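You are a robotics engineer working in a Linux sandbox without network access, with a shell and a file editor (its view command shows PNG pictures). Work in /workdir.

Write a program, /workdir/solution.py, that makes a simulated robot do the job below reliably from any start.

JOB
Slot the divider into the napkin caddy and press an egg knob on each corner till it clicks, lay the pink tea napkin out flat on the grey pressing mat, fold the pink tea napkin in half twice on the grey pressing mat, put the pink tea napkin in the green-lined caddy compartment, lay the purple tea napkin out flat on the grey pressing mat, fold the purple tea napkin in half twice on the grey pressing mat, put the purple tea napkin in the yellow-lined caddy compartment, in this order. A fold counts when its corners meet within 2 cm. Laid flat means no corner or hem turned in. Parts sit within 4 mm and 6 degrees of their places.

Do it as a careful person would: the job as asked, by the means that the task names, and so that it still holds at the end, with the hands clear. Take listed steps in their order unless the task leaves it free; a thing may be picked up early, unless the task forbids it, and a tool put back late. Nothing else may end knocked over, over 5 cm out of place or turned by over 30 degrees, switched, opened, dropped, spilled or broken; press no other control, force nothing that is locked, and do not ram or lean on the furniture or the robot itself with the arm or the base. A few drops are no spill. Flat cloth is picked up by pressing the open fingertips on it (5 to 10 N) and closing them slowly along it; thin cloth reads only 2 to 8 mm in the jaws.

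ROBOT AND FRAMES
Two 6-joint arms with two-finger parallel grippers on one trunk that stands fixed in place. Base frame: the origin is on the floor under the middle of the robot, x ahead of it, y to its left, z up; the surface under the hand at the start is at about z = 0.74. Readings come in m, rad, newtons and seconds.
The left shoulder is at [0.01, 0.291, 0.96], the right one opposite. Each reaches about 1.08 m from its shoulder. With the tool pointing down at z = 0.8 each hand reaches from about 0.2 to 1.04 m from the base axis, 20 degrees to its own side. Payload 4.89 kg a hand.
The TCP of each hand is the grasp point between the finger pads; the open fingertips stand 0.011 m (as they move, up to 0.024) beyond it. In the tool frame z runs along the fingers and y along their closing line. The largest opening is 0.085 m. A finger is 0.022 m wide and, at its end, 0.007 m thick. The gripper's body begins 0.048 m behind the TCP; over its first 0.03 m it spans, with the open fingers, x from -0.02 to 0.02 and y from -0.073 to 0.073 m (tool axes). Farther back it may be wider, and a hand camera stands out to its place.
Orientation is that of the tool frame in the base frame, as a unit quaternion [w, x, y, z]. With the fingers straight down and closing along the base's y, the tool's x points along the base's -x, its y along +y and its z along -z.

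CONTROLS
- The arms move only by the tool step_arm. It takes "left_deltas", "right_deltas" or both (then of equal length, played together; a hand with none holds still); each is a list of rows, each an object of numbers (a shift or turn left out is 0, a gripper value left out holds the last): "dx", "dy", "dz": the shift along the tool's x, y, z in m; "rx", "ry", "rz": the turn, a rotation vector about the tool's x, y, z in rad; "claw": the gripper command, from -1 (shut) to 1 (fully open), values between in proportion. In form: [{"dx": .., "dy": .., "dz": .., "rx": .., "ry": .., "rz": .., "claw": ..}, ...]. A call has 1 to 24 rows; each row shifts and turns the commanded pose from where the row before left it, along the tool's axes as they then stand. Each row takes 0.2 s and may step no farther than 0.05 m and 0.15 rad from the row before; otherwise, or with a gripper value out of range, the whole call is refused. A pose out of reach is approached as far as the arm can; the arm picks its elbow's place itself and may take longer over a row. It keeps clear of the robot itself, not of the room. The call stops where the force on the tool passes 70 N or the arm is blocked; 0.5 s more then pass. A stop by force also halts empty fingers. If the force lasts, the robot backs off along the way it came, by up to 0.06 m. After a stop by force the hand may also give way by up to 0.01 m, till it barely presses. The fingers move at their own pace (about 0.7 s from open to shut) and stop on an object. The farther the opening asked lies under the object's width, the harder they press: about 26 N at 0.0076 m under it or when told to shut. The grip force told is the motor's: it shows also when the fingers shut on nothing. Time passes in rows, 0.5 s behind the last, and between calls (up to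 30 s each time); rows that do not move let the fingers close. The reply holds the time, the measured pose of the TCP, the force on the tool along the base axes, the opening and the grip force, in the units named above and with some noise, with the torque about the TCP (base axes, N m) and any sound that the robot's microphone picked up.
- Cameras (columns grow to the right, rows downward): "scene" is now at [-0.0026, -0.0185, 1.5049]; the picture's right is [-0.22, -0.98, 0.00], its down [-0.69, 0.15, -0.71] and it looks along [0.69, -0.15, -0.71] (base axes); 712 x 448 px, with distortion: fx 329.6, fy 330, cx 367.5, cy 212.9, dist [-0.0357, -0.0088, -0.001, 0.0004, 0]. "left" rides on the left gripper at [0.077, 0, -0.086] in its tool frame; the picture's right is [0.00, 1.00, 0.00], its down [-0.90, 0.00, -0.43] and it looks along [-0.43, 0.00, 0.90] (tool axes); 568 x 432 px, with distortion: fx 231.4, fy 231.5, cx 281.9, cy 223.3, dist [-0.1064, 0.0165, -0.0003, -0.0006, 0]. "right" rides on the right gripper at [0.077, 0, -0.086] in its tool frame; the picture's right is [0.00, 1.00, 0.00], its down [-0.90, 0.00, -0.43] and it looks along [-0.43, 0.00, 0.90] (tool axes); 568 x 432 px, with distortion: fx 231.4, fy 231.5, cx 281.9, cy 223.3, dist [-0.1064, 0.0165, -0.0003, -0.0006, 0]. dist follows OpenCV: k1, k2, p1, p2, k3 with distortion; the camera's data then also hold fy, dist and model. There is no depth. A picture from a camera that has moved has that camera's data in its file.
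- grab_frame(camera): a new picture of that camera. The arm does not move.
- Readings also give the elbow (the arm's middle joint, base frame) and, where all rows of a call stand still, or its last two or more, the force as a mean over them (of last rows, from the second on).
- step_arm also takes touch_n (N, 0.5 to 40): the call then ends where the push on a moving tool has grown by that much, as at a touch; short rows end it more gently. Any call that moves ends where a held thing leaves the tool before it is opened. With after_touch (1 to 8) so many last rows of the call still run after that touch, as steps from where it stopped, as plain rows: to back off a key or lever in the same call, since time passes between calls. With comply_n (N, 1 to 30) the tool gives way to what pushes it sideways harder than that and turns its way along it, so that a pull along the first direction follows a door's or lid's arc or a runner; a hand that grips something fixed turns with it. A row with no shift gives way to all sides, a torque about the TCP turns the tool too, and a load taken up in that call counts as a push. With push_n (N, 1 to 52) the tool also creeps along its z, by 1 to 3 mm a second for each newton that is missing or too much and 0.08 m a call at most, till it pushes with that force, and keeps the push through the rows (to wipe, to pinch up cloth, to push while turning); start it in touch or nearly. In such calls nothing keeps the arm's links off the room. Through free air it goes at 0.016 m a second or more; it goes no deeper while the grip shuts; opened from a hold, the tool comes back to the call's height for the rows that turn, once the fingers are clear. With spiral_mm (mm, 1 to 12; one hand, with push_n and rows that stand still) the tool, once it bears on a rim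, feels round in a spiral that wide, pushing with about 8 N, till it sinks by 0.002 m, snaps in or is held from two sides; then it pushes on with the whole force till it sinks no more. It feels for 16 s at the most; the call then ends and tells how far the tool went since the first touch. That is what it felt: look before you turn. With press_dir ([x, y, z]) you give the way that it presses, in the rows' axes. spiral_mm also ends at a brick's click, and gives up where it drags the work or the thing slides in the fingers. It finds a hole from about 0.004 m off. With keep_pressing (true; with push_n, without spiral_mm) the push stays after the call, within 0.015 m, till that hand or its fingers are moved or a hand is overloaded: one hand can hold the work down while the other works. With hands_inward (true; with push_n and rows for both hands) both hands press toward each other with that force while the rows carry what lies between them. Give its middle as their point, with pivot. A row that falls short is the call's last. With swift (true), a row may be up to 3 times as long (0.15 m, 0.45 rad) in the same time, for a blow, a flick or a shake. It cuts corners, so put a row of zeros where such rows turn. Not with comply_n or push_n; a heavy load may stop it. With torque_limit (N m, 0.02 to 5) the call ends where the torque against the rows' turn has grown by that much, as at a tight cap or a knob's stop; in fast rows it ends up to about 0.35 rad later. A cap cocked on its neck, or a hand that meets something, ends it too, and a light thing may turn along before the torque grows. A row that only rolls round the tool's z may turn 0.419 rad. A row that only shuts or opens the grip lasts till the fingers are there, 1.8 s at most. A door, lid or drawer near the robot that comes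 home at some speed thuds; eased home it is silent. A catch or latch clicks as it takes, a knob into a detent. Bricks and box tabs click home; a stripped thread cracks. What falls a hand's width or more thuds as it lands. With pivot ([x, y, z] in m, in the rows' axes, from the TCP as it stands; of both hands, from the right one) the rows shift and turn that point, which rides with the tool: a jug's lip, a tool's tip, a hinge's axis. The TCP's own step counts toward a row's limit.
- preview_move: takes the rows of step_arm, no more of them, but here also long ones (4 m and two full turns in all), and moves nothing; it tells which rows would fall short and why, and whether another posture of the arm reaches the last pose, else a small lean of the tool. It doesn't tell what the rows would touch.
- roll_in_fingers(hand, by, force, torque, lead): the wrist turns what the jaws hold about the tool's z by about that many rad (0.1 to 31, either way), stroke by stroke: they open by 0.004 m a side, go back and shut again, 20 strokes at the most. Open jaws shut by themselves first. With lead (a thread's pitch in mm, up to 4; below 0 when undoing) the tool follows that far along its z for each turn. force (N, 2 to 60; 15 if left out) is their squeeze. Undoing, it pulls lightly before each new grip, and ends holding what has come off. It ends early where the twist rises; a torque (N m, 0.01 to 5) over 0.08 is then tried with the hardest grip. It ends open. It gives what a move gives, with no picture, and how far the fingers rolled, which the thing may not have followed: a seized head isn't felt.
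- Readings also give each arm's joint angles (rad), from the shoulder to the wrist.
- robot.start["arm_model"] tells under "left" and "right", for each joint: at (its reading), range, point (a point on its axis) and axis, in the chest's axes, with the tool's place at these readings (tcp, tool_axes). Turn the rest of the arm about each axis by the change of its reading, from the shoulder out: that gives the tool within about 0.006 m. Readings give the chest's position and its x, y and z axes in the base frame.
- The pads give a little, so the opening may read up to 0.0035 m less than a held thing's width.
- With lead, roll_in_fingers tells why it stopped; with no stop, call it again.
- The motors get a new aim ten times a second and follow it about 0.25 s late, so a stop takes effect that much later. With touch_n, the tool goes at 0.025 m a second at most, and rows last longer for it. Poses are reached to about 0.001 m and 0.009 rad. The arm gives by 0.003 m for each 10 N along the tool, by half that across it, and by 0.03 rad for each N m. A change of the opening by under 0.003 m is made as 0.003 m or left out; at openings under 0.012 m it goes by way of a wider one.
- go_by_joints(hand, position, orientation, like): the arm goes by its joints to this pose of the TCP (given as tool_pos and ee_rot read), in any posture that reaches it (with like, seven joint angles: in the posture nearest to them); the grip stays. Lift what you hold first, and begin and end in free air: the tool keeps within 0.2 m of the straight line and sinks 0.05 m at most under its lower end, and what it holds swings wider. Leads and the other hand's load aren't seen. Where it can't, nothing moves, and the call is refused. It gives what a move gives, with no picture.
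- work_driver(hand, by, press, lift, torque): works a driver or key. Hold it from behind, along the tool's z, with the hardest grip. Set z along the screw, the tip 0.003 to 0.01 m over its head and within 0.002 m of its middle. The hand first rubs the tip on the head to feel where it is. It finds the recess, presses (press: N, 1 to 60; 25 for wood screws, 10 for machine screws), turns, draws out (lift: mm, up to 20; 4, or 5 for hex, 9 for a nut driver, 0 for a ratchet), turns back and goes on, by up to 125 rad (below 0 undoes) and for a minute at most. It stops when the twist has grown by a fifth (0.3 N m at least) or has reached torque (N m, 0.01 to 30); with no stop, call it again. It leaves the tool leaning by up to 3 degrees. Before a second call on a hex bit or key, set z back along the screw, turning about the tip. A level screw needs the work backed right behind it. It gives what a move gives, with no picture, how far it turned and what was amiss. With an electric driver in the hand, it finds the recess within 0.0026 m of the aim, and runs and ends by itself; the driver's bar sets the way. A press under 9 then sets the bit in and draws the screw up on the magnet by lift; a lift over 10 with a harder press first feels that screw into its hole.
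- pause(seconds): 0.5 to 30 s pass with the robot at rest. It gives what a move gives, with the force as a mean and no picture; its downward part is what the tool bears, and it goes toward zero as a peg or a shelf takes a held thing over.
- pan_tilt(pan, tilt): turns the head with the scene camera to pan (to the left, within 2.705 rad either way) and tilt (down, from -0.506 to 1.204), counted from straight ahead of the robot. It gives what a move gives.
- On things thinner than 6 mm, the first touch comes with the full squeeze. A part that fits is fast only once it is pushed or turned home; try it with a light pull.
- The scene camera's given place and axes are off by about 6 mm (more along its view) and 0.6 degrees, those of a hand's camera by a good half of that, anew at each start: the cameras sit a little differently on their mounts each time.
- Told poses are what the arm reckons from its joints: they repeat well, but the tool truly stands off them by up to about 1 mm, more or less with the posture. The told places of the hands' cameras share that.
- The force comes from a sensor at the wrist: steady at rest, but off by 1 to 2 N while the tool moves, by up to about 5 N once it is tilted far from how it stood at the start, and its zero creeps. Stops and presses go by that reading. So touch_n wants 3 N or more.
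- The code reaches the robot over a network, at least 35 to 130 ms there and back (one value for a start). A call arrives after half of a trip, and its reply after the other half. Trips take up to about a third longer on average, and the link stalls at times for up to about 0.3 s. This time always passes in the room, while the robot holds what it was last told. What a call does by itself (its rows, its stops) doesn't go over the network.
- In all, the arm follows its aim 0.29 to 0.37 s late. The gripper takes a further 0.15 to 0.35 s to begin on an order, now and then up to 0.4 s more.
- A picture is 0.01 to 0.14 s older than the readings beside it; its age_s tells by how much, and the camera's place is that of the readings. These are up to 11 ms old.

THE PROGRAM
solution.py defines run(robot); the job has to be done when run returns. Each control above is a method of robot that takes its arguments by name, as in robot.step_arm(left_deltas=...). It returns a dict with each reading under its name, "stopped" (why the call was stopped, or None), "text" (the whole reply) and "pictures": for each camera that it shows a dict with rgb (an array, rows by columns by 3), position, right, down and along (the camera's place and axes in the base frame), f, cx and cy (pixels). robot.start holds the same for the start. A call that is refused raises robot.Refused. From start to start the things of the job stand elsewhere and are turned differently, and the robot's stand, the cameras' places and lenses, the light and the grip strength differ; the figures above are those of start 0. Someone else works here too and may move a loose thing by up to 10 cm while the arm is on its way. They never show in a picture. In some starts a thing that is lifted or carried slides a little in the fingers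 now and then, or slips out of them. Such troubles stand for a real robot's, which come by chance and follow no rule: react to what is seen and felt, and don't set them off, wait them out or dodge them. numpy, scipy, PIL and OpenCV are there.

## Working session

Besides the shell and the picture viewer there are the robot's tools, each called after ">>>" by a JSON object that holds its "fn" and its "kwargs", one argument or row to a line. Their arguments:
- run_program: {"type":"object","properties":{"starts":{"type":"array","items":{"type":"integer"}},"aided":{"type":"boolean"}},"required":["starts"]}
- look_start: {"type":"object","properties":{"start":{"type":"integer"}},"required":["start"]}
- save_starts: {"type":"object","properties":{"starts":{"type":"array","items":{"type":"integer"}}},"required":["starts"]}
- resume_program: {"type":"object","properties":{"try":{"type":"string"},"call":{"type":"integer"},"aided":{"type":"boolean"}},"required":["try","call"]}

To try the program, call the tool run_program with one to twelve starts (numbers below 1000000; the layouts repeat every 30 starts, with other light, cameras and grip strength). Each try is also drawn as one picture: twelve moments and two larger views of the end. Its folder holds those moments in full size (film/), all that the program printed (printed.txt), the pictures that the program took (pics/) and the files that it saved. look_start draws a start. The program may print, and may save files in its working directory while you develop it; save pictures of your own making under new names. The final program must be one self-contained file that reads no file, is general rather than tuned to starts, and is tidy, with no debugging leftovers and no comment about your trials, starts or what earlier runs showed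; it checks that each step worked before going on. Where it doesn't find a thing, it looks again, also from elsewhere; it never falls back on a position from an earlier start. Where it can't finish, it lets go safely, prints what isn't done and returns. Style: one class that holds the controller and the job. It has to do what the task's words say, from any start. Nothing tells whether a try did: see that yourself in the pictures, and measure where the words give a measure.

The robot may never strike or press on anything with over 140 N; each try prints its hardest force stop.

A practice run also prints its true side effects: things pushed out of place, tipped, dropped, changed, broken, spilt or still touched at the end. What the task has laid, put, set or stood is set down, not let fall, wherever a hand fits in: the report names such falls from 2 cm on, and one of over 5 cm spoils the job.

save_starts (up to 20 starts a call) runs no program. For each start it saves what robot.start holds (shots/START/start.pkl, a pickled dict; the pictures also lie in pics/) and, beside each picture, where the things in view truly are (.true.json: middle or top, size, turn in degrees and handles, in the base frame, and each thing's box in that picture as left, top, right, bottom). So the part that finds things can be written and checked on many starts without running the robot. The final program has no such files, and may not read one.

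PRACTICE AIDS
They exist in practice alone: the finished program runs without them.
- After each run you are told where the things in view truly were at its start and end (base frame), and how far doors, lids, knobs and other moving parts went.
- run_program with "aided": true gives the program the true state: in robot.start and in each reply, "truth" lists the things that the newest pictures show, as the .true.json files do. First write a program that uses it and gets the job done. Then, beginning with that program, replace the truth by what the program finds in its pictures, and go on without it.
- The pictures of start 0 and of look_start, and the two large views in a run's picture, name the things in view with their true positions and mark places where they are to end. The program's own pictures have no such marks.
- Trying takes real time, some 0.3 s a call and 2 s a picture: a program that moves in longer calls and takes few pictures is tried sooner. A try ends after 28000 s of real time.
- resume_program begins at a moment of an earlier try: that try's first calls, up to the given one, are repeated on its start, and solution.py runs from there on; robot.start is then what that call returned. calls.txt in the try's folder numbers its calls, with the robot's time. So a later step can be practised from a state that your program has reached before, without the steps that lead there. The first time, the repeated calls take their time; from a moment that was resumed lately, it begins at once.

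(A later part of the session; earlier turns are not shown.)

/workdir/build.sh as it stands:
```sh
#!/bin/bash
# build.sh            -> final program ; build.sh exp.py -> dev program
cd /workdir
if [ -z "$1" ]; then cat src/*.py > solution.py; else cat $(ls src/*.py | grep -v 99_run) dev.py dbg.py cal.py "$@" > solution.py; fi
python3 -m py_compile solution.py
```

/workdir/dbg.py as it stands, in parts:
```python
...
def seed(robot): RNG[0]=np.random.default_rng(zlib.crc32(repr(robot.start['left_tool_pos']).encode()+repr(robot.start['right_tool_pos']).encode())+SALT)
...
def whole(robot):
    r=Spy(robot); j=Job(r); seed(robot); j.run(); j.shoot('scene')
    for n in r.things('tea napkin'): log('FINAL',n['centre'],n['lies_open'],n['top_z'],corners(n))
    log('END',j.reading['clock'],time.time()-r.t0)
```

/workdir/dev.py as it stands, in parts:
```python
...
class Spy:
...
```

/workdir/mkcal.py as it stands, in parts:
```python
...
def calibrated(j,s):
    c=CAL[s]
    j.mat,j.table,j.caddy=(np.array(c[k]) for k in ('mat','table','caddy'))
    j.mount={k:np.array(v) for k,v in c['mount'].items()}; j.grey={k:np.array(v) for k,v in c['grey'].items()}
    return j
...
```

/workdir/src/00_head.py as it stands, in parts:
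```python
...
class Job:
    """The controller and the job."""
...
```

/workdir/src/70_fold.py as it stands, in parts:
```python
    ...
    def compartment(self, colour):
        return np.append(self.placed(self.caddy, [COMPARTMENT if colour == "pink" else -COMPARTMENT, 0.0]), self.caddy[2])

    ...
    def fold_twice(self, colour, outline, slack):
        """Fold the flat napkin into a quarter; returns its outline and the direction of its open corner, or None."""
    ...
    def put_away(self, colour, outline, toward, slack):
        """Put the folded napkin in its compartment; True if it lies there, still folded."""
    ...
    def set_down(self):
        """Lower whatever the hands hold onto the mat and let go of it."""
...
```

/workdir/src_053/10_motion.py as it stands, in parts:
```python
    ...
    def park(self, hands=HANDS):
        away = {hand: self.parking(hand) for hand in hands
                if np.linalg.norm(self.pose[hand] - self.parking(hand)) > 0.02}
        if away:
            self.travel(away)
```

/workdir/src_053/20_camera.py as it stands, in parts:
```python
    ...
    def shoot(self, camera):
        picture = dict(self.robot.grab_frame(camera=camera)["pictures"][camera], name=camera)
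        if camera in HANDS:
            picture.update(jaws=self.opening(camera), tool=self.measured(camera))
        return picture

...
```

```bash
cd /workdir && cat src/70_fold.py src/99_run.py; cat dbg.py
```

```text
    # -------------------------------------------------------------- folding

    def corners_of(self, outline):
        """The outline's corners as [[near left, near right], [far left, far right]]."""
        corners = self.quadrangle(outline)
        first = int(np.argmin(corners[:, 0] + np.roll(corners, -1, axis=0)[:, 0]))
        return np.roll(corners, -first, axis=0)[[[0, 1], [3, 2]]]

    def is_folded(self, outline, times):
        """Whether an outline has the shape of the napkin folded in half so many times."""
        excess = 2 * self.box(outline)[1] - NAPKIN / np.array([times, 2])
        return np.all(np.abs(excess - 0.004) < 0.028) and abs(self.spread(outline) * 2 ** times - 1.02) < 0.17

    def fold(self, ends, stroke, choices):
        """Pinch both ends of a fold line, lift the halves off the mat and lay them down one on the other,
        the crest ahead. Returns the hand that had the first end, or None if a hand missed or lost the cloth."""
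        x = np.clip(0.64, self.mat[0] - 0.02, self.mat[0] + 0.13)
        for hand, points in zip(HANDS, (ends, ends[::-1])):
            turn = self.wrap(np.pi / 2 - self.bearing(points[0] - points[1]))
            track = partial(self.drag_track, turn=turn, length=NAPKIN / 2, x=x, y=self.mat[1], tilt=CREST_TILT)
            grips = self.pair_grips(points, self.across(self.unit(points[0] - points[1])), stroke, track, choices)
            if grips and abs(turn) < 2.0:
                self.park()
                return hand if self.drag(grips, stroke, track) else None
        return None

    def fold_first(self, outline):
        """Fold the near half onto the far one, a little short of it."""
        near, far = self.corners_of(outline)
        outward = self.unit(near[0] + far[0] - near[1] - far[1])
        points = []
        for hand, start, end in zip(HANDS, near, far):
            half = (NAPKIN + np.linalg.norm(end - start)) / 4
            middle = start + (half - LEDGE / 2 - 0.001) * self.unit(end - start)
            points.append(self.brim(outline, middle, SIDE[hand] * outward) - 0.016 * SIDE[hand] * outward)
        return self.fold(points, PINCH, LEANS)

    def square_up(self, colour, outline):
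        """Slide the halved napkin's upper layer till its corners lie just short of the lower ones; True if they meet."""
        near, far = self.corners_of(outline)
        ahead = self.across(self.unit(near[1] - near[0]))
        left, apart = self.across(ahead), np.inf
        inward = np.array([-left, left])
        for attempt in range(4):
            places = dict(zip(HANDS, near + 0.035 * inward + 0.015 * ahead))
            pictures = self.peek(places, 0.16 - 0.012 * (attempt % 2), self.bearing(ahead))
            behind, beside = np.transpose([self.corner_gaps(picture, colour, corner, (ahead, way))
                                           for picture, corner, way in zip(pictures, near, inward)])
            if np.isnan(behind).any():
                continue
            beside = np.nan_to_num(beside)
            overshoot = np.clip(2 * (far - near) @ ahead - NAPKIN, 0.0, 0.02) * (behind < 0.002) * (attempt == 0)
            back, aside = LEDGE - behind + overshoot, beside[0] - beside[1]
            apart = np.hypot(behind, np.maximum(beside, abs(aside))).max()
            if attempt == 3 or max(*np.abs(back), abs(aside)) < 0.004:
                break
            points = near + (np.maximum(behind, 0)[:, None] + 0.028) * ahead + 0.025 * inward - aside / 2 * left
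            self.nudge(self.pair_grips(points, ahead, NUDGE), 1.1 * (np.outer(back, ahead) + aside * left))
        return apart < 0.018

    def middle_ledge(self, colour, hem, ahead):
        """Slide the upper layer till the lower one shows a narrow ledge at a point of the hem.
        Returns the place on that ledge for a fingertip, or None."""
        left = self.across(ahead)
        for attempt in range(3):
            picture, = self.peek({"right": hem + 0.01 * ahead}, 0.15 - 0.01 * attempt, self.bearing(ahead))
            lines = np.array(self.hem_lines(picture, colour, hem - 0.034 * left, left, ahead, 0.068))
            brim, upper = np.median(lines[:, np.r_[:9, -9:0]], axis=1)
            wanting = MIDDLE_LEDGE - (upper - brim)
            if abs(wanting) < 0.0035 or attempt == 2:
                break
            if not np.isnan(upper):
                grips = self.lone_grip(hem + (upper + 0.02) * ahead, ahead, NUDGE)
                self.nudge(grips, [(wanting + 0.0015 * np.sign(wanting)) * ahead])
        return None if np.isnan(upper) else hem + max(upper - 0.004, (brim + upper) / 2) * ahead

    def fold_second(self, colour, outline):
        """Fold the halved napkin across, with one pinch at its spine and one on the ledge of its lower layer,
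        which gathers the upper layer too. Returns the hand that had the spine, or None."""
        near, far = self.corners_of(outline)
        ahead = self.across(self.unit(near[1] - near[0]))
        hem = self.brim(outline, near.mean(axis=0), -ahead)
        spine = self.brim(outline, hem + (far.mean(axis=0) - hem) @ ahead * ahead, ahead)
        ledge = self.middle_ledge(colour, hem, ahead)
        if ledge is None:
            return None
        return self.fold([spine - 0.0155 * ahead, ledge + 0.0098 * ahead], WIDE_PINCH,
                         [leans for leans in LEANS if min(leans) > 0.2])

    def corners_meet(self, colour, outline, toward, slack):
        """Whether the quartered napkin's four sheets meet at its open corner, which lies toward a direction.
        A sheet out of place makes the outline too large, notches its corner or leaves a gap beside the top sheet."""
        corners = self.quadrangle(outline)
        index = int(np.argmax(corners @ toward))
        corner = corners[index]
        ways = np.array([self.unit(corners[index - step] - corner) for step in (1, 3)])
        notch = np.min((outline - corner) @ self.unit(ways.sum(axis=0)))
        if notch > 0.0095 + slack or 2 * self.box(outline)[1].max() > 0.168 + slack:
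            return False
        hand, place = "left" if corner[1] > 0.0 else "right", corner + 0.035 * ways.sum(axis=0)
        for turn in (0.0, 0.4, -0.4):
            picture, = self.peek({hand: place}, 0.165, self.outward(hand, place) + turn)
            gap = np.linalg.norm(self.corner_gaps(picture, colour, corner, ways))
            if not np.isnan(gap):
                return gap < 0.0135 + slack
        return False

    # -------------------------------------------------------------- stowing

    def compartment(self, colour):
        return np.append(self.placed(self.caddy, [COMPARTMENT if colour == "pink" else -COMPARTMENT, 0.0]), self.caddy[2])

    def towing_track(self, start, way, end, inward):
        """Low waypoints that tow the folded napkin round from one place and direction to another, like a trailer."""
        first, last = start - TOW_LENGTH * way, end - TOW_LENGTH * inward
        handle = np.linalg.norm(last - first) / 2
        knots = np.array([first, first + handle * way, last - handle * inward, last])
        track = []
        for share in np.linspace(0.0, 1.0, 13)[1:]:
            chord = knots
            while len(chord) > 2:
                chord = (1 - share) * chord[:-1] + share * chord[1:]
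            course = self.unit(chord[1] - chord[0])
            place = (1 - share) * chord[0] + share * chord[1] + TOW_LENGTH * course
            track.append((*place, 0.02, self.wrap(self.bearing(course) - self.bearing(way))))
        return track

    def stow(self, colour, outline):
        """Take the folded napkin by its crest, tow it to the caddy and draw it over the wall into its compartment.
        It never hangs free, so its sheets stay together. Returns the angle by which that turned it,
        or None if the hand missed or lost it."""
        near, far = self.corners_of(outline)
        normal = self.unit(np.sum(far - near, axis=0) + self.across(far[1] - far[0] + near[1] - near[0]))
        crest = self.brim(outline, far.mean(axis=0), normal)
        grips = {"right": (crest, normal, self.bearing(normal) + np.pi / 2, 0.0)}
        if not self.take(grips, CREST_PLOUGH):
            return None
        middle, hold = self.hold(grips, CREST_PLOUGH)
        centre, inward = self.compartment(colour)[:2], self.heading(self.wrap(self.caddy[2], np.pi) - np.pi / 2)
        track = self.towing_track(middle, normal, centre - 0.14 * inward, inward)
        turn, end = track[-1][3], 0.085 + CREST_PLOUGH.anchor
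        crossing = ((-0.124, 0.02), (-0.122, 0.05), (-0.115, 0.075), (-0.08, 0.075), (-0.01, 0.05),
                    (end + 0.008, 0.03), (end, 0.018))
        kept = self.carry(hold, track, 0.02) and \
            self.carry(hold, [(*(centre + way * inward), rise, turn) for way, rise in crossing], 0.02)
        self.release(hold)
        return turn if kept else None

    # ------------------------------------------------------------- the job

    def fold_twice(self, colour, outline, slack):
        """Fold the flat napkin into a quarter; returns its outline and the direction of its open corner, or None."""
        if not self.fold_first(outline):
            return None
        outline = self.see_napkin(colour, self.mat[:2])
        if not (self.is_folded(outline, 1) and self.on_mat(outline) and self.square_up(colour, outline)):
            return None
        hand = self.fold_second(colour, self.see_napkin(colour, outline.mean(axis=0)))
        if not hand:
            return None
        outline, toward = self.see_napkin(colour, outline.mean(axis=0)), np.array([-1.0, -SIDE[hand]])
        if self.is_folded(outline, 2) and self.on_mat(outline) and self.corners_meet(colour, outline, toward, slack):
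            return outline, toward
        return None

    def put_away(self, colour, outline, toward, slack):
        """Put the folded napkin in its compartment; True if it lies there, still folded."""
        for _ in range(3):
            self.locate_caddy()
            outline = self.see_napkin(colour, outline.mean(axis=0))
            if not (self.is_folded(outline, 2) and self.on_mat(outline)):
                return False
            turn = self.stow(colour, outline)
            if turn is not None:
                outline = self.see_napkin(colour, self.compartment(colour)[:2])
                inside = self.offsets_in(self.compartment(colour), outline).max() < 0.098
                return inside and self.is_folded(outline, 2) and \
                    self.corners_meet(colour, outline, self.placed(np.array([0, 0, turn]), toward), slack + 0.004)
        return False

    def do_napkin(self, colour):
        """Flatten, fold and stow a napkin, beginning anew whenever a check fails."""
        near = None
        for slack in np.linspace(0.0, 0.005, 7):
            folded = self.fold_twice(colour, self.flatten(colour, near), slack)
            if folded and self.put_away(colour, *folded, slack):
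                return
            near = self.napkin_place
        raise self.Stuck(f"the {colour} napkin did not stay folded")

    def set_down(self):
        """Lower whatever the hands hold onto the mat and let go of it."""
        for hand in filter(self.holding, HANDS):
            self.resync(hand)
            over = self.pose[hand].copy()
            over[:2] = self.mat[:2] + [0.0, SIDE[hand] * 0.1]
            self.travel({hand: self.within_reach(hand, over)})
            self.move({hand: [self.shifted(hand, MAT_Z - self.height(hand))]}, touch_n=4.0)
            self.let_go(hand, min(self.opening(hand) + 0.02, JAW))

    def run(self):
        steps = [("finding the mat", self.survey), ("slotting the divider", self.slot_divider),
                 ("pressing the egg knobs on", self.fit_eggs)]
        steps += [(f"flattening, folding and stowing the {colour} napkin", partial(self.do_napkin, colour))
                  for colour in ("pink", "purple")]
        for index, (_, step) in enumerate(steps):
            try:
                step()
            except (self.Stuck, self.robot.Refused) as trouble:
                print(f"Stopped: {trouble}. Not done: {'; '.join(name for name, _ in steps[index:])}.")
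                self.set_down()
                break
        else:
            print("The caddy is assembled and both napkins lie folded in their compartments.")
        self.park()

def run(robot):
    Job(robot).run()
import pickle, zlib
_n=[0]; V={}; SALT=0; RNG=[None]; CAP=[3000]; ST=dict(colour='pink',stage='')
def seed(robot): RNG[0]=np.random.default_rng(zlib.crc32(repr(robot.start['left_tool_pos']).encode()+repr(robot.start['right_tool_pos']).encode())+SALT)
def choose(*a): return a[RNG[0].integers(len(a))]
def wrap(name):
    def deco(f):
        old=getattr(Job,name); setattr(Job,name,lambda j,*a,**k:f(j,lambda *b,**c:old(j,*b,**c),*a,**k))
    return deco
def nearest(j,c):
    L=j.robot.things('tea napkin'); return min(L,key=lambda t:np.linalg.norm(np.array(t['centre'][:2])-c[:2])) if L else None
def dump(j,name,pic,**k): pickle.dump(dict(k,colour=ST['colour'],stage=ST['stage'],mat=j.mat,caddy=j.caddy,pic=pic,mount=j.mount,grey=j.grey,table=j.table),open(name,'wb'))
def mm(x): return np.nan_to_num(1000*np.asarray(x,float),nan=999).round().astype(int).tolist()
def corners(n):
    if not n: return ''
    C=np.array(n['own_corners']); D=np.linalg.norm(C[:,None]-C,axis=2); d=np.sort(D[np.triu_indices(4,1)])
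    return 'FOUR %d %s'%(1000*d[-1],mm(C-C.mean(0))) if d[-1]<.08 else 'PAIRS %s'%mm([(C[a]-C[b])*np.sign(C[a,2]-C[b,2]+1e-6) for a in range(4) for b in range(a) if D[a,b]<.07]) if d[1]<.07 else 'Z %s'%mm(C[:,2]-MAT_Z)
@wrap('shoot')
def _(j,f,c):
    p=f(c); j.robot.last=p; return p
@wrap('see_napkin')
def _(j,f,colour,near):
    if time.time()-j.robot.t0>CAP[0]: raise j.Stuck('time')
    ST['colour']=colour; o=f(colour,near); c=j.box(o)[0]; v=j.overhead(j.robot.last,c,0.24,MAT_Z,0.0012); n=nearest(j,c); _n[0]+=1
    im=np.ascontiguousarray(np.clip(v['rgb'],0,255).astype(np.uint8)); px=lambda p:tuple(np.round((np.array(p[:2])-v['xy'][0,0])/v['cell']).astype(int).tolist())
    for p in o[j.vertices(o)]: cv2.circle(im,px(p),2,(255,255,0),-1)
    for p in n['own_corners'] if n else (): cv2.circle(im,px(p),5,(0,255,0),1)
    ST.update(im=im,px=px,file='d%02d.png'%_n[0],text='%s %.2f/%s'%(ST['stage'],j.spread(o),n and n['lies_open'])); save()
    dump(j,'d%02d.pkl'%_n[0],j.robot.last,outline=o,nap=n)
    log('SEE',_n[0],colour,ST['stage'],'%.2f'%j.spread(o),n and n['lies_open'],'box',mm(2*j.box(o)[1]),'top',n and n['top_z'],corners(n)); return o
def save():
    im=np.ascontiguousarray(ST['im'].transpose(1,0,2)[::-1,::-1]); cv2.putText(im,ST['text'],(200,14),0,0.5,(255,255,255),1); cv2.imwrite(ST['file'],im[...,::-1])
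@wrap('bear_down')
def _(j,f,grips,stroke):
    if 'im' in ST:
        for h,g in grips.items(): cv2.line(ST['im'],ST['px'](g[0]),ST['px'](g[0]-0.015*g[1]),(0,0,255) if h=='left' else (0,0,0),2)
        save()
    ok=f(grips,stroke); log('PRESS',ok,mm(stroke[:2]),{h[0]:np.round([*g[0],*g[2:]],3).tolist() for h,g in grips.items()}); return ok
@wrap('take')
def _(j,f,grips,stroke):
    ok=f(grips,stroke); log('BITE',ST['stage'],ok,len(grips),'pinch' if stroke.anchor is None else 'plough',mm(stroke.first),ST.get('bite')); return ok
@wrap('work_jaws')
def _(j,f,grips,stroke):
    f(grips,stroke); ST['bite']=[(round(1000*j.opening(h),1),round(j.reading[h+'_gripper_force'])) for h in grips]
@wrap('carry')
def _(j,f,*a):
    ok=f(*a)
    if not ok: log('LOST')
    return ok
@wrap('flaws')
def _(j,f,o):
    r=f(o); log('FLAWS',mm([x[0] for x in r])); return r
@wrap('peek')
def _(j,f,places,height,yaw):
    P=f(places,height,yaw)
    for p,place in zip(P,places.values()):
        _n[0]+=1; n=nearest(j,place); dump(j,'c%02d.pkl'%_n[0],p,place=place,nap=n)
    log('PEEK',_n[0],ST['stage'],corners(n)); return P
@wrap('corner_gaps')
def _(j,f,picture,colour,corner,ways):
    r=f(picture,colour,corner,ways); log('GAPS',mm(r),np.round([*corner,*ways[0],*ways[1]],4).tolist()); return r
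@wrap('hem_lines')
def _(j,f,*a):
    r=f(*a)
    if a[-1]<.08: b,u=np.median(np.array(r)[:,np.r_[:9,-9:0]],axis=1); log('HEM',mm(0),mm(b),mm(u))
    return r
@wrap('socket_depth')
def _(j,f,c,w):
    r=f(c,w); log('SOCKET',w,r,[(e['centre'],e.get('tilt')) for e in j.robot.things('egg knob')]); return r
@wrap('nudge')
def _(j,f,grips,shifts):
    log('NUDGE',grips and len(grips),mm(shifts)); f(grips,shifts)
def staged(name,tag,before=None):
    @wrap(name)
    def _(j,f,*a):
        ST['stage']=tag
        if before: before()
        r=f(*a); log('STEP',name,r is not None if name in ('flatten','stow') else r,'t=%.0f/%.0f'%(j.reading['clock'],time.time()-j.robot.t0),V); return r
def vary(tag): pass
for name,tag in (('flatten','flat'),('fold_first','fold1'),('square_up','square'),('fold_second','fold2'),('stow','stow')): staged(name,tag,lambda tag=tag:vary(tag))
@wrap('corners_meet')
def _(j,f,*a):
    r=f(*a); log('STEP corners_meet',ST['stage'],r); return r
@wrap('fit_eggs')
def _(j,f):
    f(); log('ASSEMBLED',j.reading['clock'],time.time()-j.robot.t0)
    log('CAL',repr(dict(mat=j.mat.tolist(),table=j.table.tolist(),caddy=j.caddy.tolist(),mount={k:v.tolist() for k,v in j.mount.items()},grey={k:v.tolist() for k,v in j.grey.items()})))
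def whole(robot):
    r=Spy(robot); j=Job(r); seed(robot); j.run(); j.shoot('scene')
    for n in r.things('tea napkin'): log('FINAL',n['centre'],n['lies_open'],n['top_z'],corners(n))
    log('END',j.reading['clock'],time.time()-r.t0)
```

```bash
cd /workdir && cat dev.py; ls runs/057_start114; cut -c1-250 runs/057_start114/log.txt | head -30; cat tmp/e21b.py; cat e31.py | head -30; cat s2.py
```

```text
import time
np.set_printoptions(precision=4, suppress=True, linewidth=170)
_log=open('log.txt','w')
def log(*a): print(*a,file=_log,flush=True)
class Spy:
    def __init__(s, robot):
        s.r=robot; s.start=robot.start; s.Refused=robot.Refused; s.truth=robot.start.get('truth'); s.t0=time.time(); s.quiet=False
        if 'left_tool_pos' not in s.start: s.start=robot.pause(seconds=0.5)
    def __getattr__(s, n):
        f=getattr(s.r,n)
        def g(**k):
            L=f(**k)
            if n=='grab_frame': s.truth=L.get('truth')
            if n=='step_arm' and not s.quiet:
                used=[h for h in HANDS if h+'_deltas' in k]
                extra=[l.replace('the force on the tool changed by as much as was asked','TOUCH').split('; the commanded')[0][:120] for l in L['text'].split('\n') if not l.startswith(('left_','right_','chest','head','clock','left joints allow','right joints allow'))]
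                log('  . t=%.1f/%.0f n%d'%(L['clock'],time.time()-s.t0,len(k[used[0]+'_deltas'])),*['%s %.4f %.4f %.4f f%+.1f%+.1f%+.1f o%.1f g%.0f'%(h[0],*L[h+'_tool_pos'],*L[h+'_ft_force'],1000*L[h+'_opening'],L[h+'_gripper_force']) for h in used],{a:b for a,b in k.items() if 'deltas' not in a} or '',extra or '')
            return L
        return g
    def things(s,n): return [t for t in (s.truth or []) if t['name']==n]
    def nap(s,ref=None):
        L=s.things('tea napkin')
        if ref is not None and L: L=[min(L,key=lambda t:np.linalg.norm(np.array(t['centre'][:2])-ref[:2]))]
        for n in L: log('   TRUE nap',n['centre'],n['own_corners'],n['lies_open'],n['top_z'])
        return L[0] if L else None
calls.txt
film
film.png
log.txt
pics
printed.txt
solution.py
  . t=3.7/2 n15 l 0.4596 0.5603 1.0801 f+0.4-0.1+0.1 o85.3 g0 r 0.4595 -0.5597 1.0800 f+0.1-0.4-0.4 o85.3 g0  
  . t=8.9/6 n20 l 0.6203 -0.2109 1.0300 f+0.2-0.7-0.3 o85.3 g0  
  . t=12.7/10 n15 l 0.6895 -0.1800 0.9566 f-0.3-0.1-0.1 o85.3 g0  
  . t=16.5/13 n15 l 0.6941 -0.1056 1.0296 f-0.3+0.4+0.3 o85.3 g0  
  . t=20.9/17 n18 l 0.4597 0.5605 1.0793 f-0.3-0.4+0.0 o85.3 g0  
  . t=24.9/19 n16 r 0.6445 -0.0922 1.0284 f-0.1-0.3-0.2 o85.3 g0  
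  . t=28.7/22 n15 r 0.7169 -0.1430 0.9492 f-0.5-0.5-0.4 o85.3 g0  
  . t=32.5/24 n15 r 0.6719 -0.2180 1.0294 f-0.4-0.3-0.8 o85.3 g0  
  . t=35.9/27 n13 r 0.4597 -0.5598 1.0805 f+0.3-0.2-0.2 o85.3 g0  
  . t=42.4/34 n15 r 0.7595 -0.4905 0.9493 f-0.1+0.0-0.3 o85.3 g0  
  . t=46.5/37 n15 r 0.4597 -0.5599 1.0801 f-0.3+0.1-0.3 o85.3 g0  
  . t=50.6/41 n15 r 0.7651 -0.1413 0.8888 f-0.1-0.3-0.6 o85.3 g0  
divider [ 0.7026 -0.1552  1.7693] 0.797 caddy [ 0.7666 -0.5529  0.0381]
  . t=55.6/44 n15 r 0.7023 -0.1557 0.8367 f+0.0-0.5+0.0 o32.1 g0  
  . t=56.7/45 n2 r 0.7021 -0.1560 0.7972 f-0.4-0.5+0.1 o32.1 g0  
  . t=57.8/46 n2 r 0.7021 -0.1560 0.7971 f+0.2-0.3+0.2 o32.1 g0  
  . t=58.9/46 n2 r 0.7023 -0.1548 0.7971 f-0.2-0.2+0.3 o32.1 g0  
  . t=60.0/47 n2 r 0.7033 -0.1553 0.7959 f-0.4+0.0-0.1 o32.1 g0  
  . t=61.5/48 n1 r 0.7034 -0.1553 0.7958 f-0.6-0.4-0.2 o9.9 g23  
  . t=64.7/51 n12 r 0.7661 -0.5529 0.8315 f-0.8-0.1-0.5 o9.9 g23  
  . t=65.8/51 n2 r 0.7661 -0.5527 0.8315 f-0.3-0.2-0.4 o9.9 g22  
  . t=66.9/52 n2 r 0.7668 -0.5529 0.8322 f-0.4+0.0-0.5 o9.9 g23  
  . t=68.3/54 n1 r 0.7669 -0.5530 0.8220 f-1.6-0.2+2.2 o9.9 g23 {'touch_n': 5.0} ['stopped in row 1 (right hand): TOUCH']
  . t=70.0/55 n5 r 0.7664 -0.5531 0.8082 f-0.5-0.4-0.1 o9.9 g22 {'push_n': 8.0, 'press_dir': [-5.199802407508517e-05, 0.002827892540083478, 0.9999960001519945]} 
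  . t=72.4/57 n8 r 0.7667 -0.5529 0.8026 f-3.1+0.3+10.7 o9.9 g23 {'push_n': 12.0} 
  . t=73.7/59 n3 r 0.7667 -0.5530 0.8026 f-4.5+0.5+14.4 o9.9 g23 {'push_n': 15.0, 'press_dir': [-5.199802407479027e-05, 0.002827892540083478, 0.9999960001519944]} 
  . t=75.4/61 n1 r 0.7666 -0.5530 0.8018 f-0.6-0.2-0.1 o32.1 g0  
  . t=76.7/61 n3 r 0.7665 -0.5530 0.8457 f-0.3-0.1-1.0 o32.1 g0  
  . t=78.6/62 n6 r 0.7641 -0.4892 0.9492 f-0.2-0.5-0.1 o85.3 g0  
in slots [-0.      0.0005  1.5708] 0.0
def run(robot):
    r=Spy(robot); j=calibrated(Job(r),7); j.shoot('scene'); seed(robot)
    sq=np.vstack([np.linspace(a,b,300) for a,b in zip([[.5,-.2],[.8,-.2],[.8,.1],[.5,.1]],[[.8,-.2],[.8,.1],[.5,.1],[.5,-.2]])])
    h=sq*[.5,1]+[.25,0]; q=sq*[.5,.5]+[.25,0]; c=q-q.mean(0)+j.compartment('pink')[:2]
    L=[h,h,h,h,h,c,sq*[.96,1],sq,h,h,q,q,c]; j.locate_caddy=lambda:0; j.see_napkin=lambda c,n: L.pop(0)
    r.things=lambda n:[dict(centre=[.6,0,0],own_corners=[[.5,.1,.75],[.5,-.2,.75],[.52,-.19,.75],[.52,.11,.75]],lies_open=1,top_z=1)]
    old=j.ledge; G=[.015,.015,.0,.0,.007,.007,0,0,.012,.012,0,0]+[.007,.007,0,0]*3
    def fake(*a):
        old(*a); g=G.pop(0) if G else .011; return g,g
    j.ledge=fake
    j.flatten("pink",j.mat[:2]); f=j.fold_twice("pink",sq); print(f is not None, j.put_away("pink",*f))
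CAP[0]=2300; LEDGE=.008; MIDDLE_LEDGE=.009
def snap(j,tag,*hands):
    for h in hands:
        p=j.shoot(h); _n[0]+=1; n=nearest(j,j.pose[h]); dump(j,'p%02d.pkl'%_n[0],p,nap=n,tag=tag)
        cv2.imwrite('p%02d_%s.png'%(_n[0],tag),p['rgb'][...,::-1])
    log('SNAP',_n[0],tag,[(round(1000*j.opening(h),1),round(j.reading[h+'_gripper_force'])) for h in hands],n and mm(np.array(n['own_corners'])-np.mean(n['own_corners'],0)))
def fold_second(j,outline):
    ST['stage']='fold2'; colour=ST['colour']
    V.clear(); V.update(w=choose(.044,.058),re=choose(0,1),tilt=choose(.2,.45)); stroke=PINCH._replace(first=V['w'])
    near,far=j.corners_of(outline); ahead=j.across(j.unit(near[1]-near[0])); left=j.across(ahead)
    hem=j.brim(outline,near.mean(0),-ahead); spine=j.brim(outline,hem+(far.mean(0)-hem)@ahead*ahead,ahead)
    def plan(ends):
        x=np.clip(0.64,j.mat[0]-0.02,j.mat[0]+0.13)
        for hand,points in zip(HANDS,(ends,ends[::-1])):
            turn=j.wrap(np.pi/2-j.bearing(points[0]-points[1]))
            track=partial(j.drag_track,turn=turn,length=NAPKIN/2,x=x,y=j.mat[1],tilt=V['tilt'])
            grips=j.pair_grips(points,j.across(j.unit(points[0]-points[1])),stroke,track,[l for l in LEANS if min(l)>.2])
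            if grips and abs(turn)<2: return hand,grips,track
        raise j.Stuck('noplan')
    S,grips,track=plan([spine-.0155*ahead,hem+.017*ahead]); H=HANDS[S=='left']
    p,=j.peek({H:hem+.01*ahead},.15,j.bearing(ahead))
    b,u=j.hem_lines(p,colour,hem-.04*left,left,ahead,.08); u=np.where(np.isnan(u),b+.008,u)
    c=np.maximum(u-.004,(b+u)/2); pick=np.r_[3:12,28:37]; d=np.median(c[pick])
    log('HEM',mm(b[3::4]),mm(u[3::4]),'contact',mm(d),mm(np.median(b[pick])),mm(np.median(u[pick])))
    S,grips,track=plan([spine-.0155*ahead,hem+(d+.0106-.0008)*ahead]); H=HANDS[S=='left']
    j.park()
    if not j.take(grips,stroke): return None
    snap(j,'pinch',H,S)
    if V['re']:
        top=j.pose[H].copy(); low=top-[0,0,.008,0,0,0]; j.move({H:[low]}); j.set_jaws([H],.022)
import sys,re,glob
for d in sys.argv[1:]:
    out=[];cur=''
    for l in open(d+'/log.txt'):
        w=l.split()
        if not w: continue
        if w[0]=='SEE':
            if w[3]=='flat': cur+=' '+w[4][1:] if w[4][0]=='0' else ' '+w[4]
            else:
                m=re.search(r'FOUR (\d+)',l); cur+=' [%s %s%s]'%(w[1],w[4],' F'+m.group(1) if m else '')
        elif w[0]=='BITE':
            b=re.findall(r'\(([-\d.]+),',l)
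            cur+=('' if w[2]=='True' else 'X')+({'36':'H','40':'T'}.get(w[5],'P') if w[1]=='flat' else ' bite'+'/'.join(b))
        elif w[0]=='PRESS' and w[2]=='[12,': cur+='c'
        elif w[0]=='LOST': cur+='!'
        elif w[0]=='NUDGE': cur+=' n'+w[1]
        elif w[0]=='PEEK':
            m=re.search(r'FOUR (\d+)',l)
            if m: cur+=' F'+m.group(1)
        elif w[0]=='STEP':
            if w[1]=='flatten': out.append(cur+' FLAT '+w[3]); cur=''
            else: cur+=' <%s %s>'%(w[1],w[2] if w[1]!='close_corner' else w[3])
            if w[1] in('square_up','close_corner') and 'False' in l or (w[1]=='close_corner' and w[2]=='stow'): out.append('    '+cur); cur=''
        elif w[0] in('ASSEMBLED','END'): out.append(cur+' '+w[0]+' %.0f/%.0f'%(float(w[1]),float(w[2]))); cur=''
    print('==',d); print('\n'.join(out)); 
    if cur: print(cur)
```

```bash
cd /workdir && cat > e34.py <<'E'
CAP[0]=2700
def run(robot): whole(robot)
E
cat > tmp/e21b.py <<'E'
def run(robot):
    r=Spy(robot); j=calibrated(Job(r),7); j.shoot('scene'); seed(robot)
    sq=np.vstack([np.linspace(a,b,300) for a,b in zip([[.5,-.2],[.8,-.2],[.8,.1],[.5,.1]],[[.8,-.2],[.8,.1],[.5,.1],[.5,-.2]])])
    h=sq*[.5,1]+[.25,0]; q=sq*[.5,.5]+[.25,0]; c=q-q.mean(0)+j.compartment('pink')[:2]
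    L=[h,h,q,q,c]; j.locate_caddy=lambda:0; j.see_napkin=lambda c,n: L.pop(0); j.on_mat=lambda *a:True
    r.things=lambda n:[dict(centre=[.6,0,0],own_corners=[[.5,.1,.75],[.5,-.2,.75],[.52,-.19,.75],[.52,.11,.75]],lies_open=1,top_z=1)]
    old=j.hem_lines; G=[.015,.0,.015,.0,.007,.0,.007,0,.016,.008]+[.007]*30
    def fake(*a):
        b,u=old(*a); g=G.pop(0); return 0*b,0*b+g
    j.hem_lines=fake; j.holding=lambda h:True
    f=j.fold_twice("pink",sq,0.); print(f is not None, j.put_away("pink",*f,0.)); j.set_down(); j.park()
E
./build.sh e34.py tmp/e21b.py && python3 fake.py 7 | tail; grep -v '^  \.' /tmp/log.txt | cut -c1-200
```

```text
True True
PRESS True [44, 0] {'l': [0.645, 0.084, -1.571, 0.0], 'r': [0.645, -0.184, 1.571, 0.0]}
BITE fold1 True 2 pinch 44 [(2.0, 30), (2.0, 30)]
STEP fold_first left t=0/0 {}
PEEK 2 square PAIRS [[20, 10, 0], [20, 10, 0]]
GAPS [15, 0] [0.5, 0.10000000149011612, 1.0, 0.0, 0.0, -1.0]
GAPS [15, 0] [0.5, -0.20000000298023224, 1.0, 0.0, -0.0, 1.0]
NUDGE 2 [[-9, 0], [-9, 0]]
PRESS True [0, 0] {'l': [0.543, 0.075, -1.571, 0.0], 'r': [0.543, -0.175, 1.571, 0.0]}
PEEK 4 square PAIRS [[20, 10, 0], [20, 10, 0]]
GAPS [7, 0] [0.5, 0.10000000149011612, 1.0, 0.0, 0.0, -1.0]
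GAPS [7, 0] [0.5, -0.20000000298023224, 1.0, 0.0, -0.0, 1.0]
STEP square_up True t=0/0 {}
PEEK 5 fold2 PAIRS [[20, 10, 0], [20, 10, 0]]
HEM 0 -25 999
NUDGE 1 [[-9, 0]]
PRESS True [0, 0] {'l': [0.536, -0.05, -1.571, 0.0]}
PEEK 6 fold2 PAIRS [[20, 10, 0], [20, 10, 0]]
HEM 0 -25 999
PRESS True [58, 0] {'l': [0.635, -0.05, -3.142, 0.27], 'r': [0.514, -0.05, 0.0, 0.27]}
BITE fold2 True 2 pinch 58 [(2.0, 30), (2.0, 30)]
STEP fold_second left t=0/0 {}
PEEK 7 fold2 PAIRS [[20, 10, 0], [20, 10, 0]]
GAPS [7, 7] [0.5, -0.10000000149011612, 0.0, 1.0, 1.0, -0.0]
STEP corners_meet fold2 True
PRESS True [50, 0] {'r': [0.65, -0.025, 1.571, 0.0]}
BITE stow True 1 plough 50 [(2.0, 30)]
STEP stow True t=0/0 {}
PEEK 8 stow PAIRS [[20, 10, 0], [20, 10, 0]]
GAPS [7, 7] [0.7231000065803528, -0.3102000057697296, 1.0, -0.0, 0.0, -1.0]
STEP corners_meet stow True
```

```bash
cd /workdir && ./build.sh e34.py && tail -3 solution.py && cp -r src src_058
```

```text
    return j
CAP[0]=2700
def run(robot): whole(robot)
```

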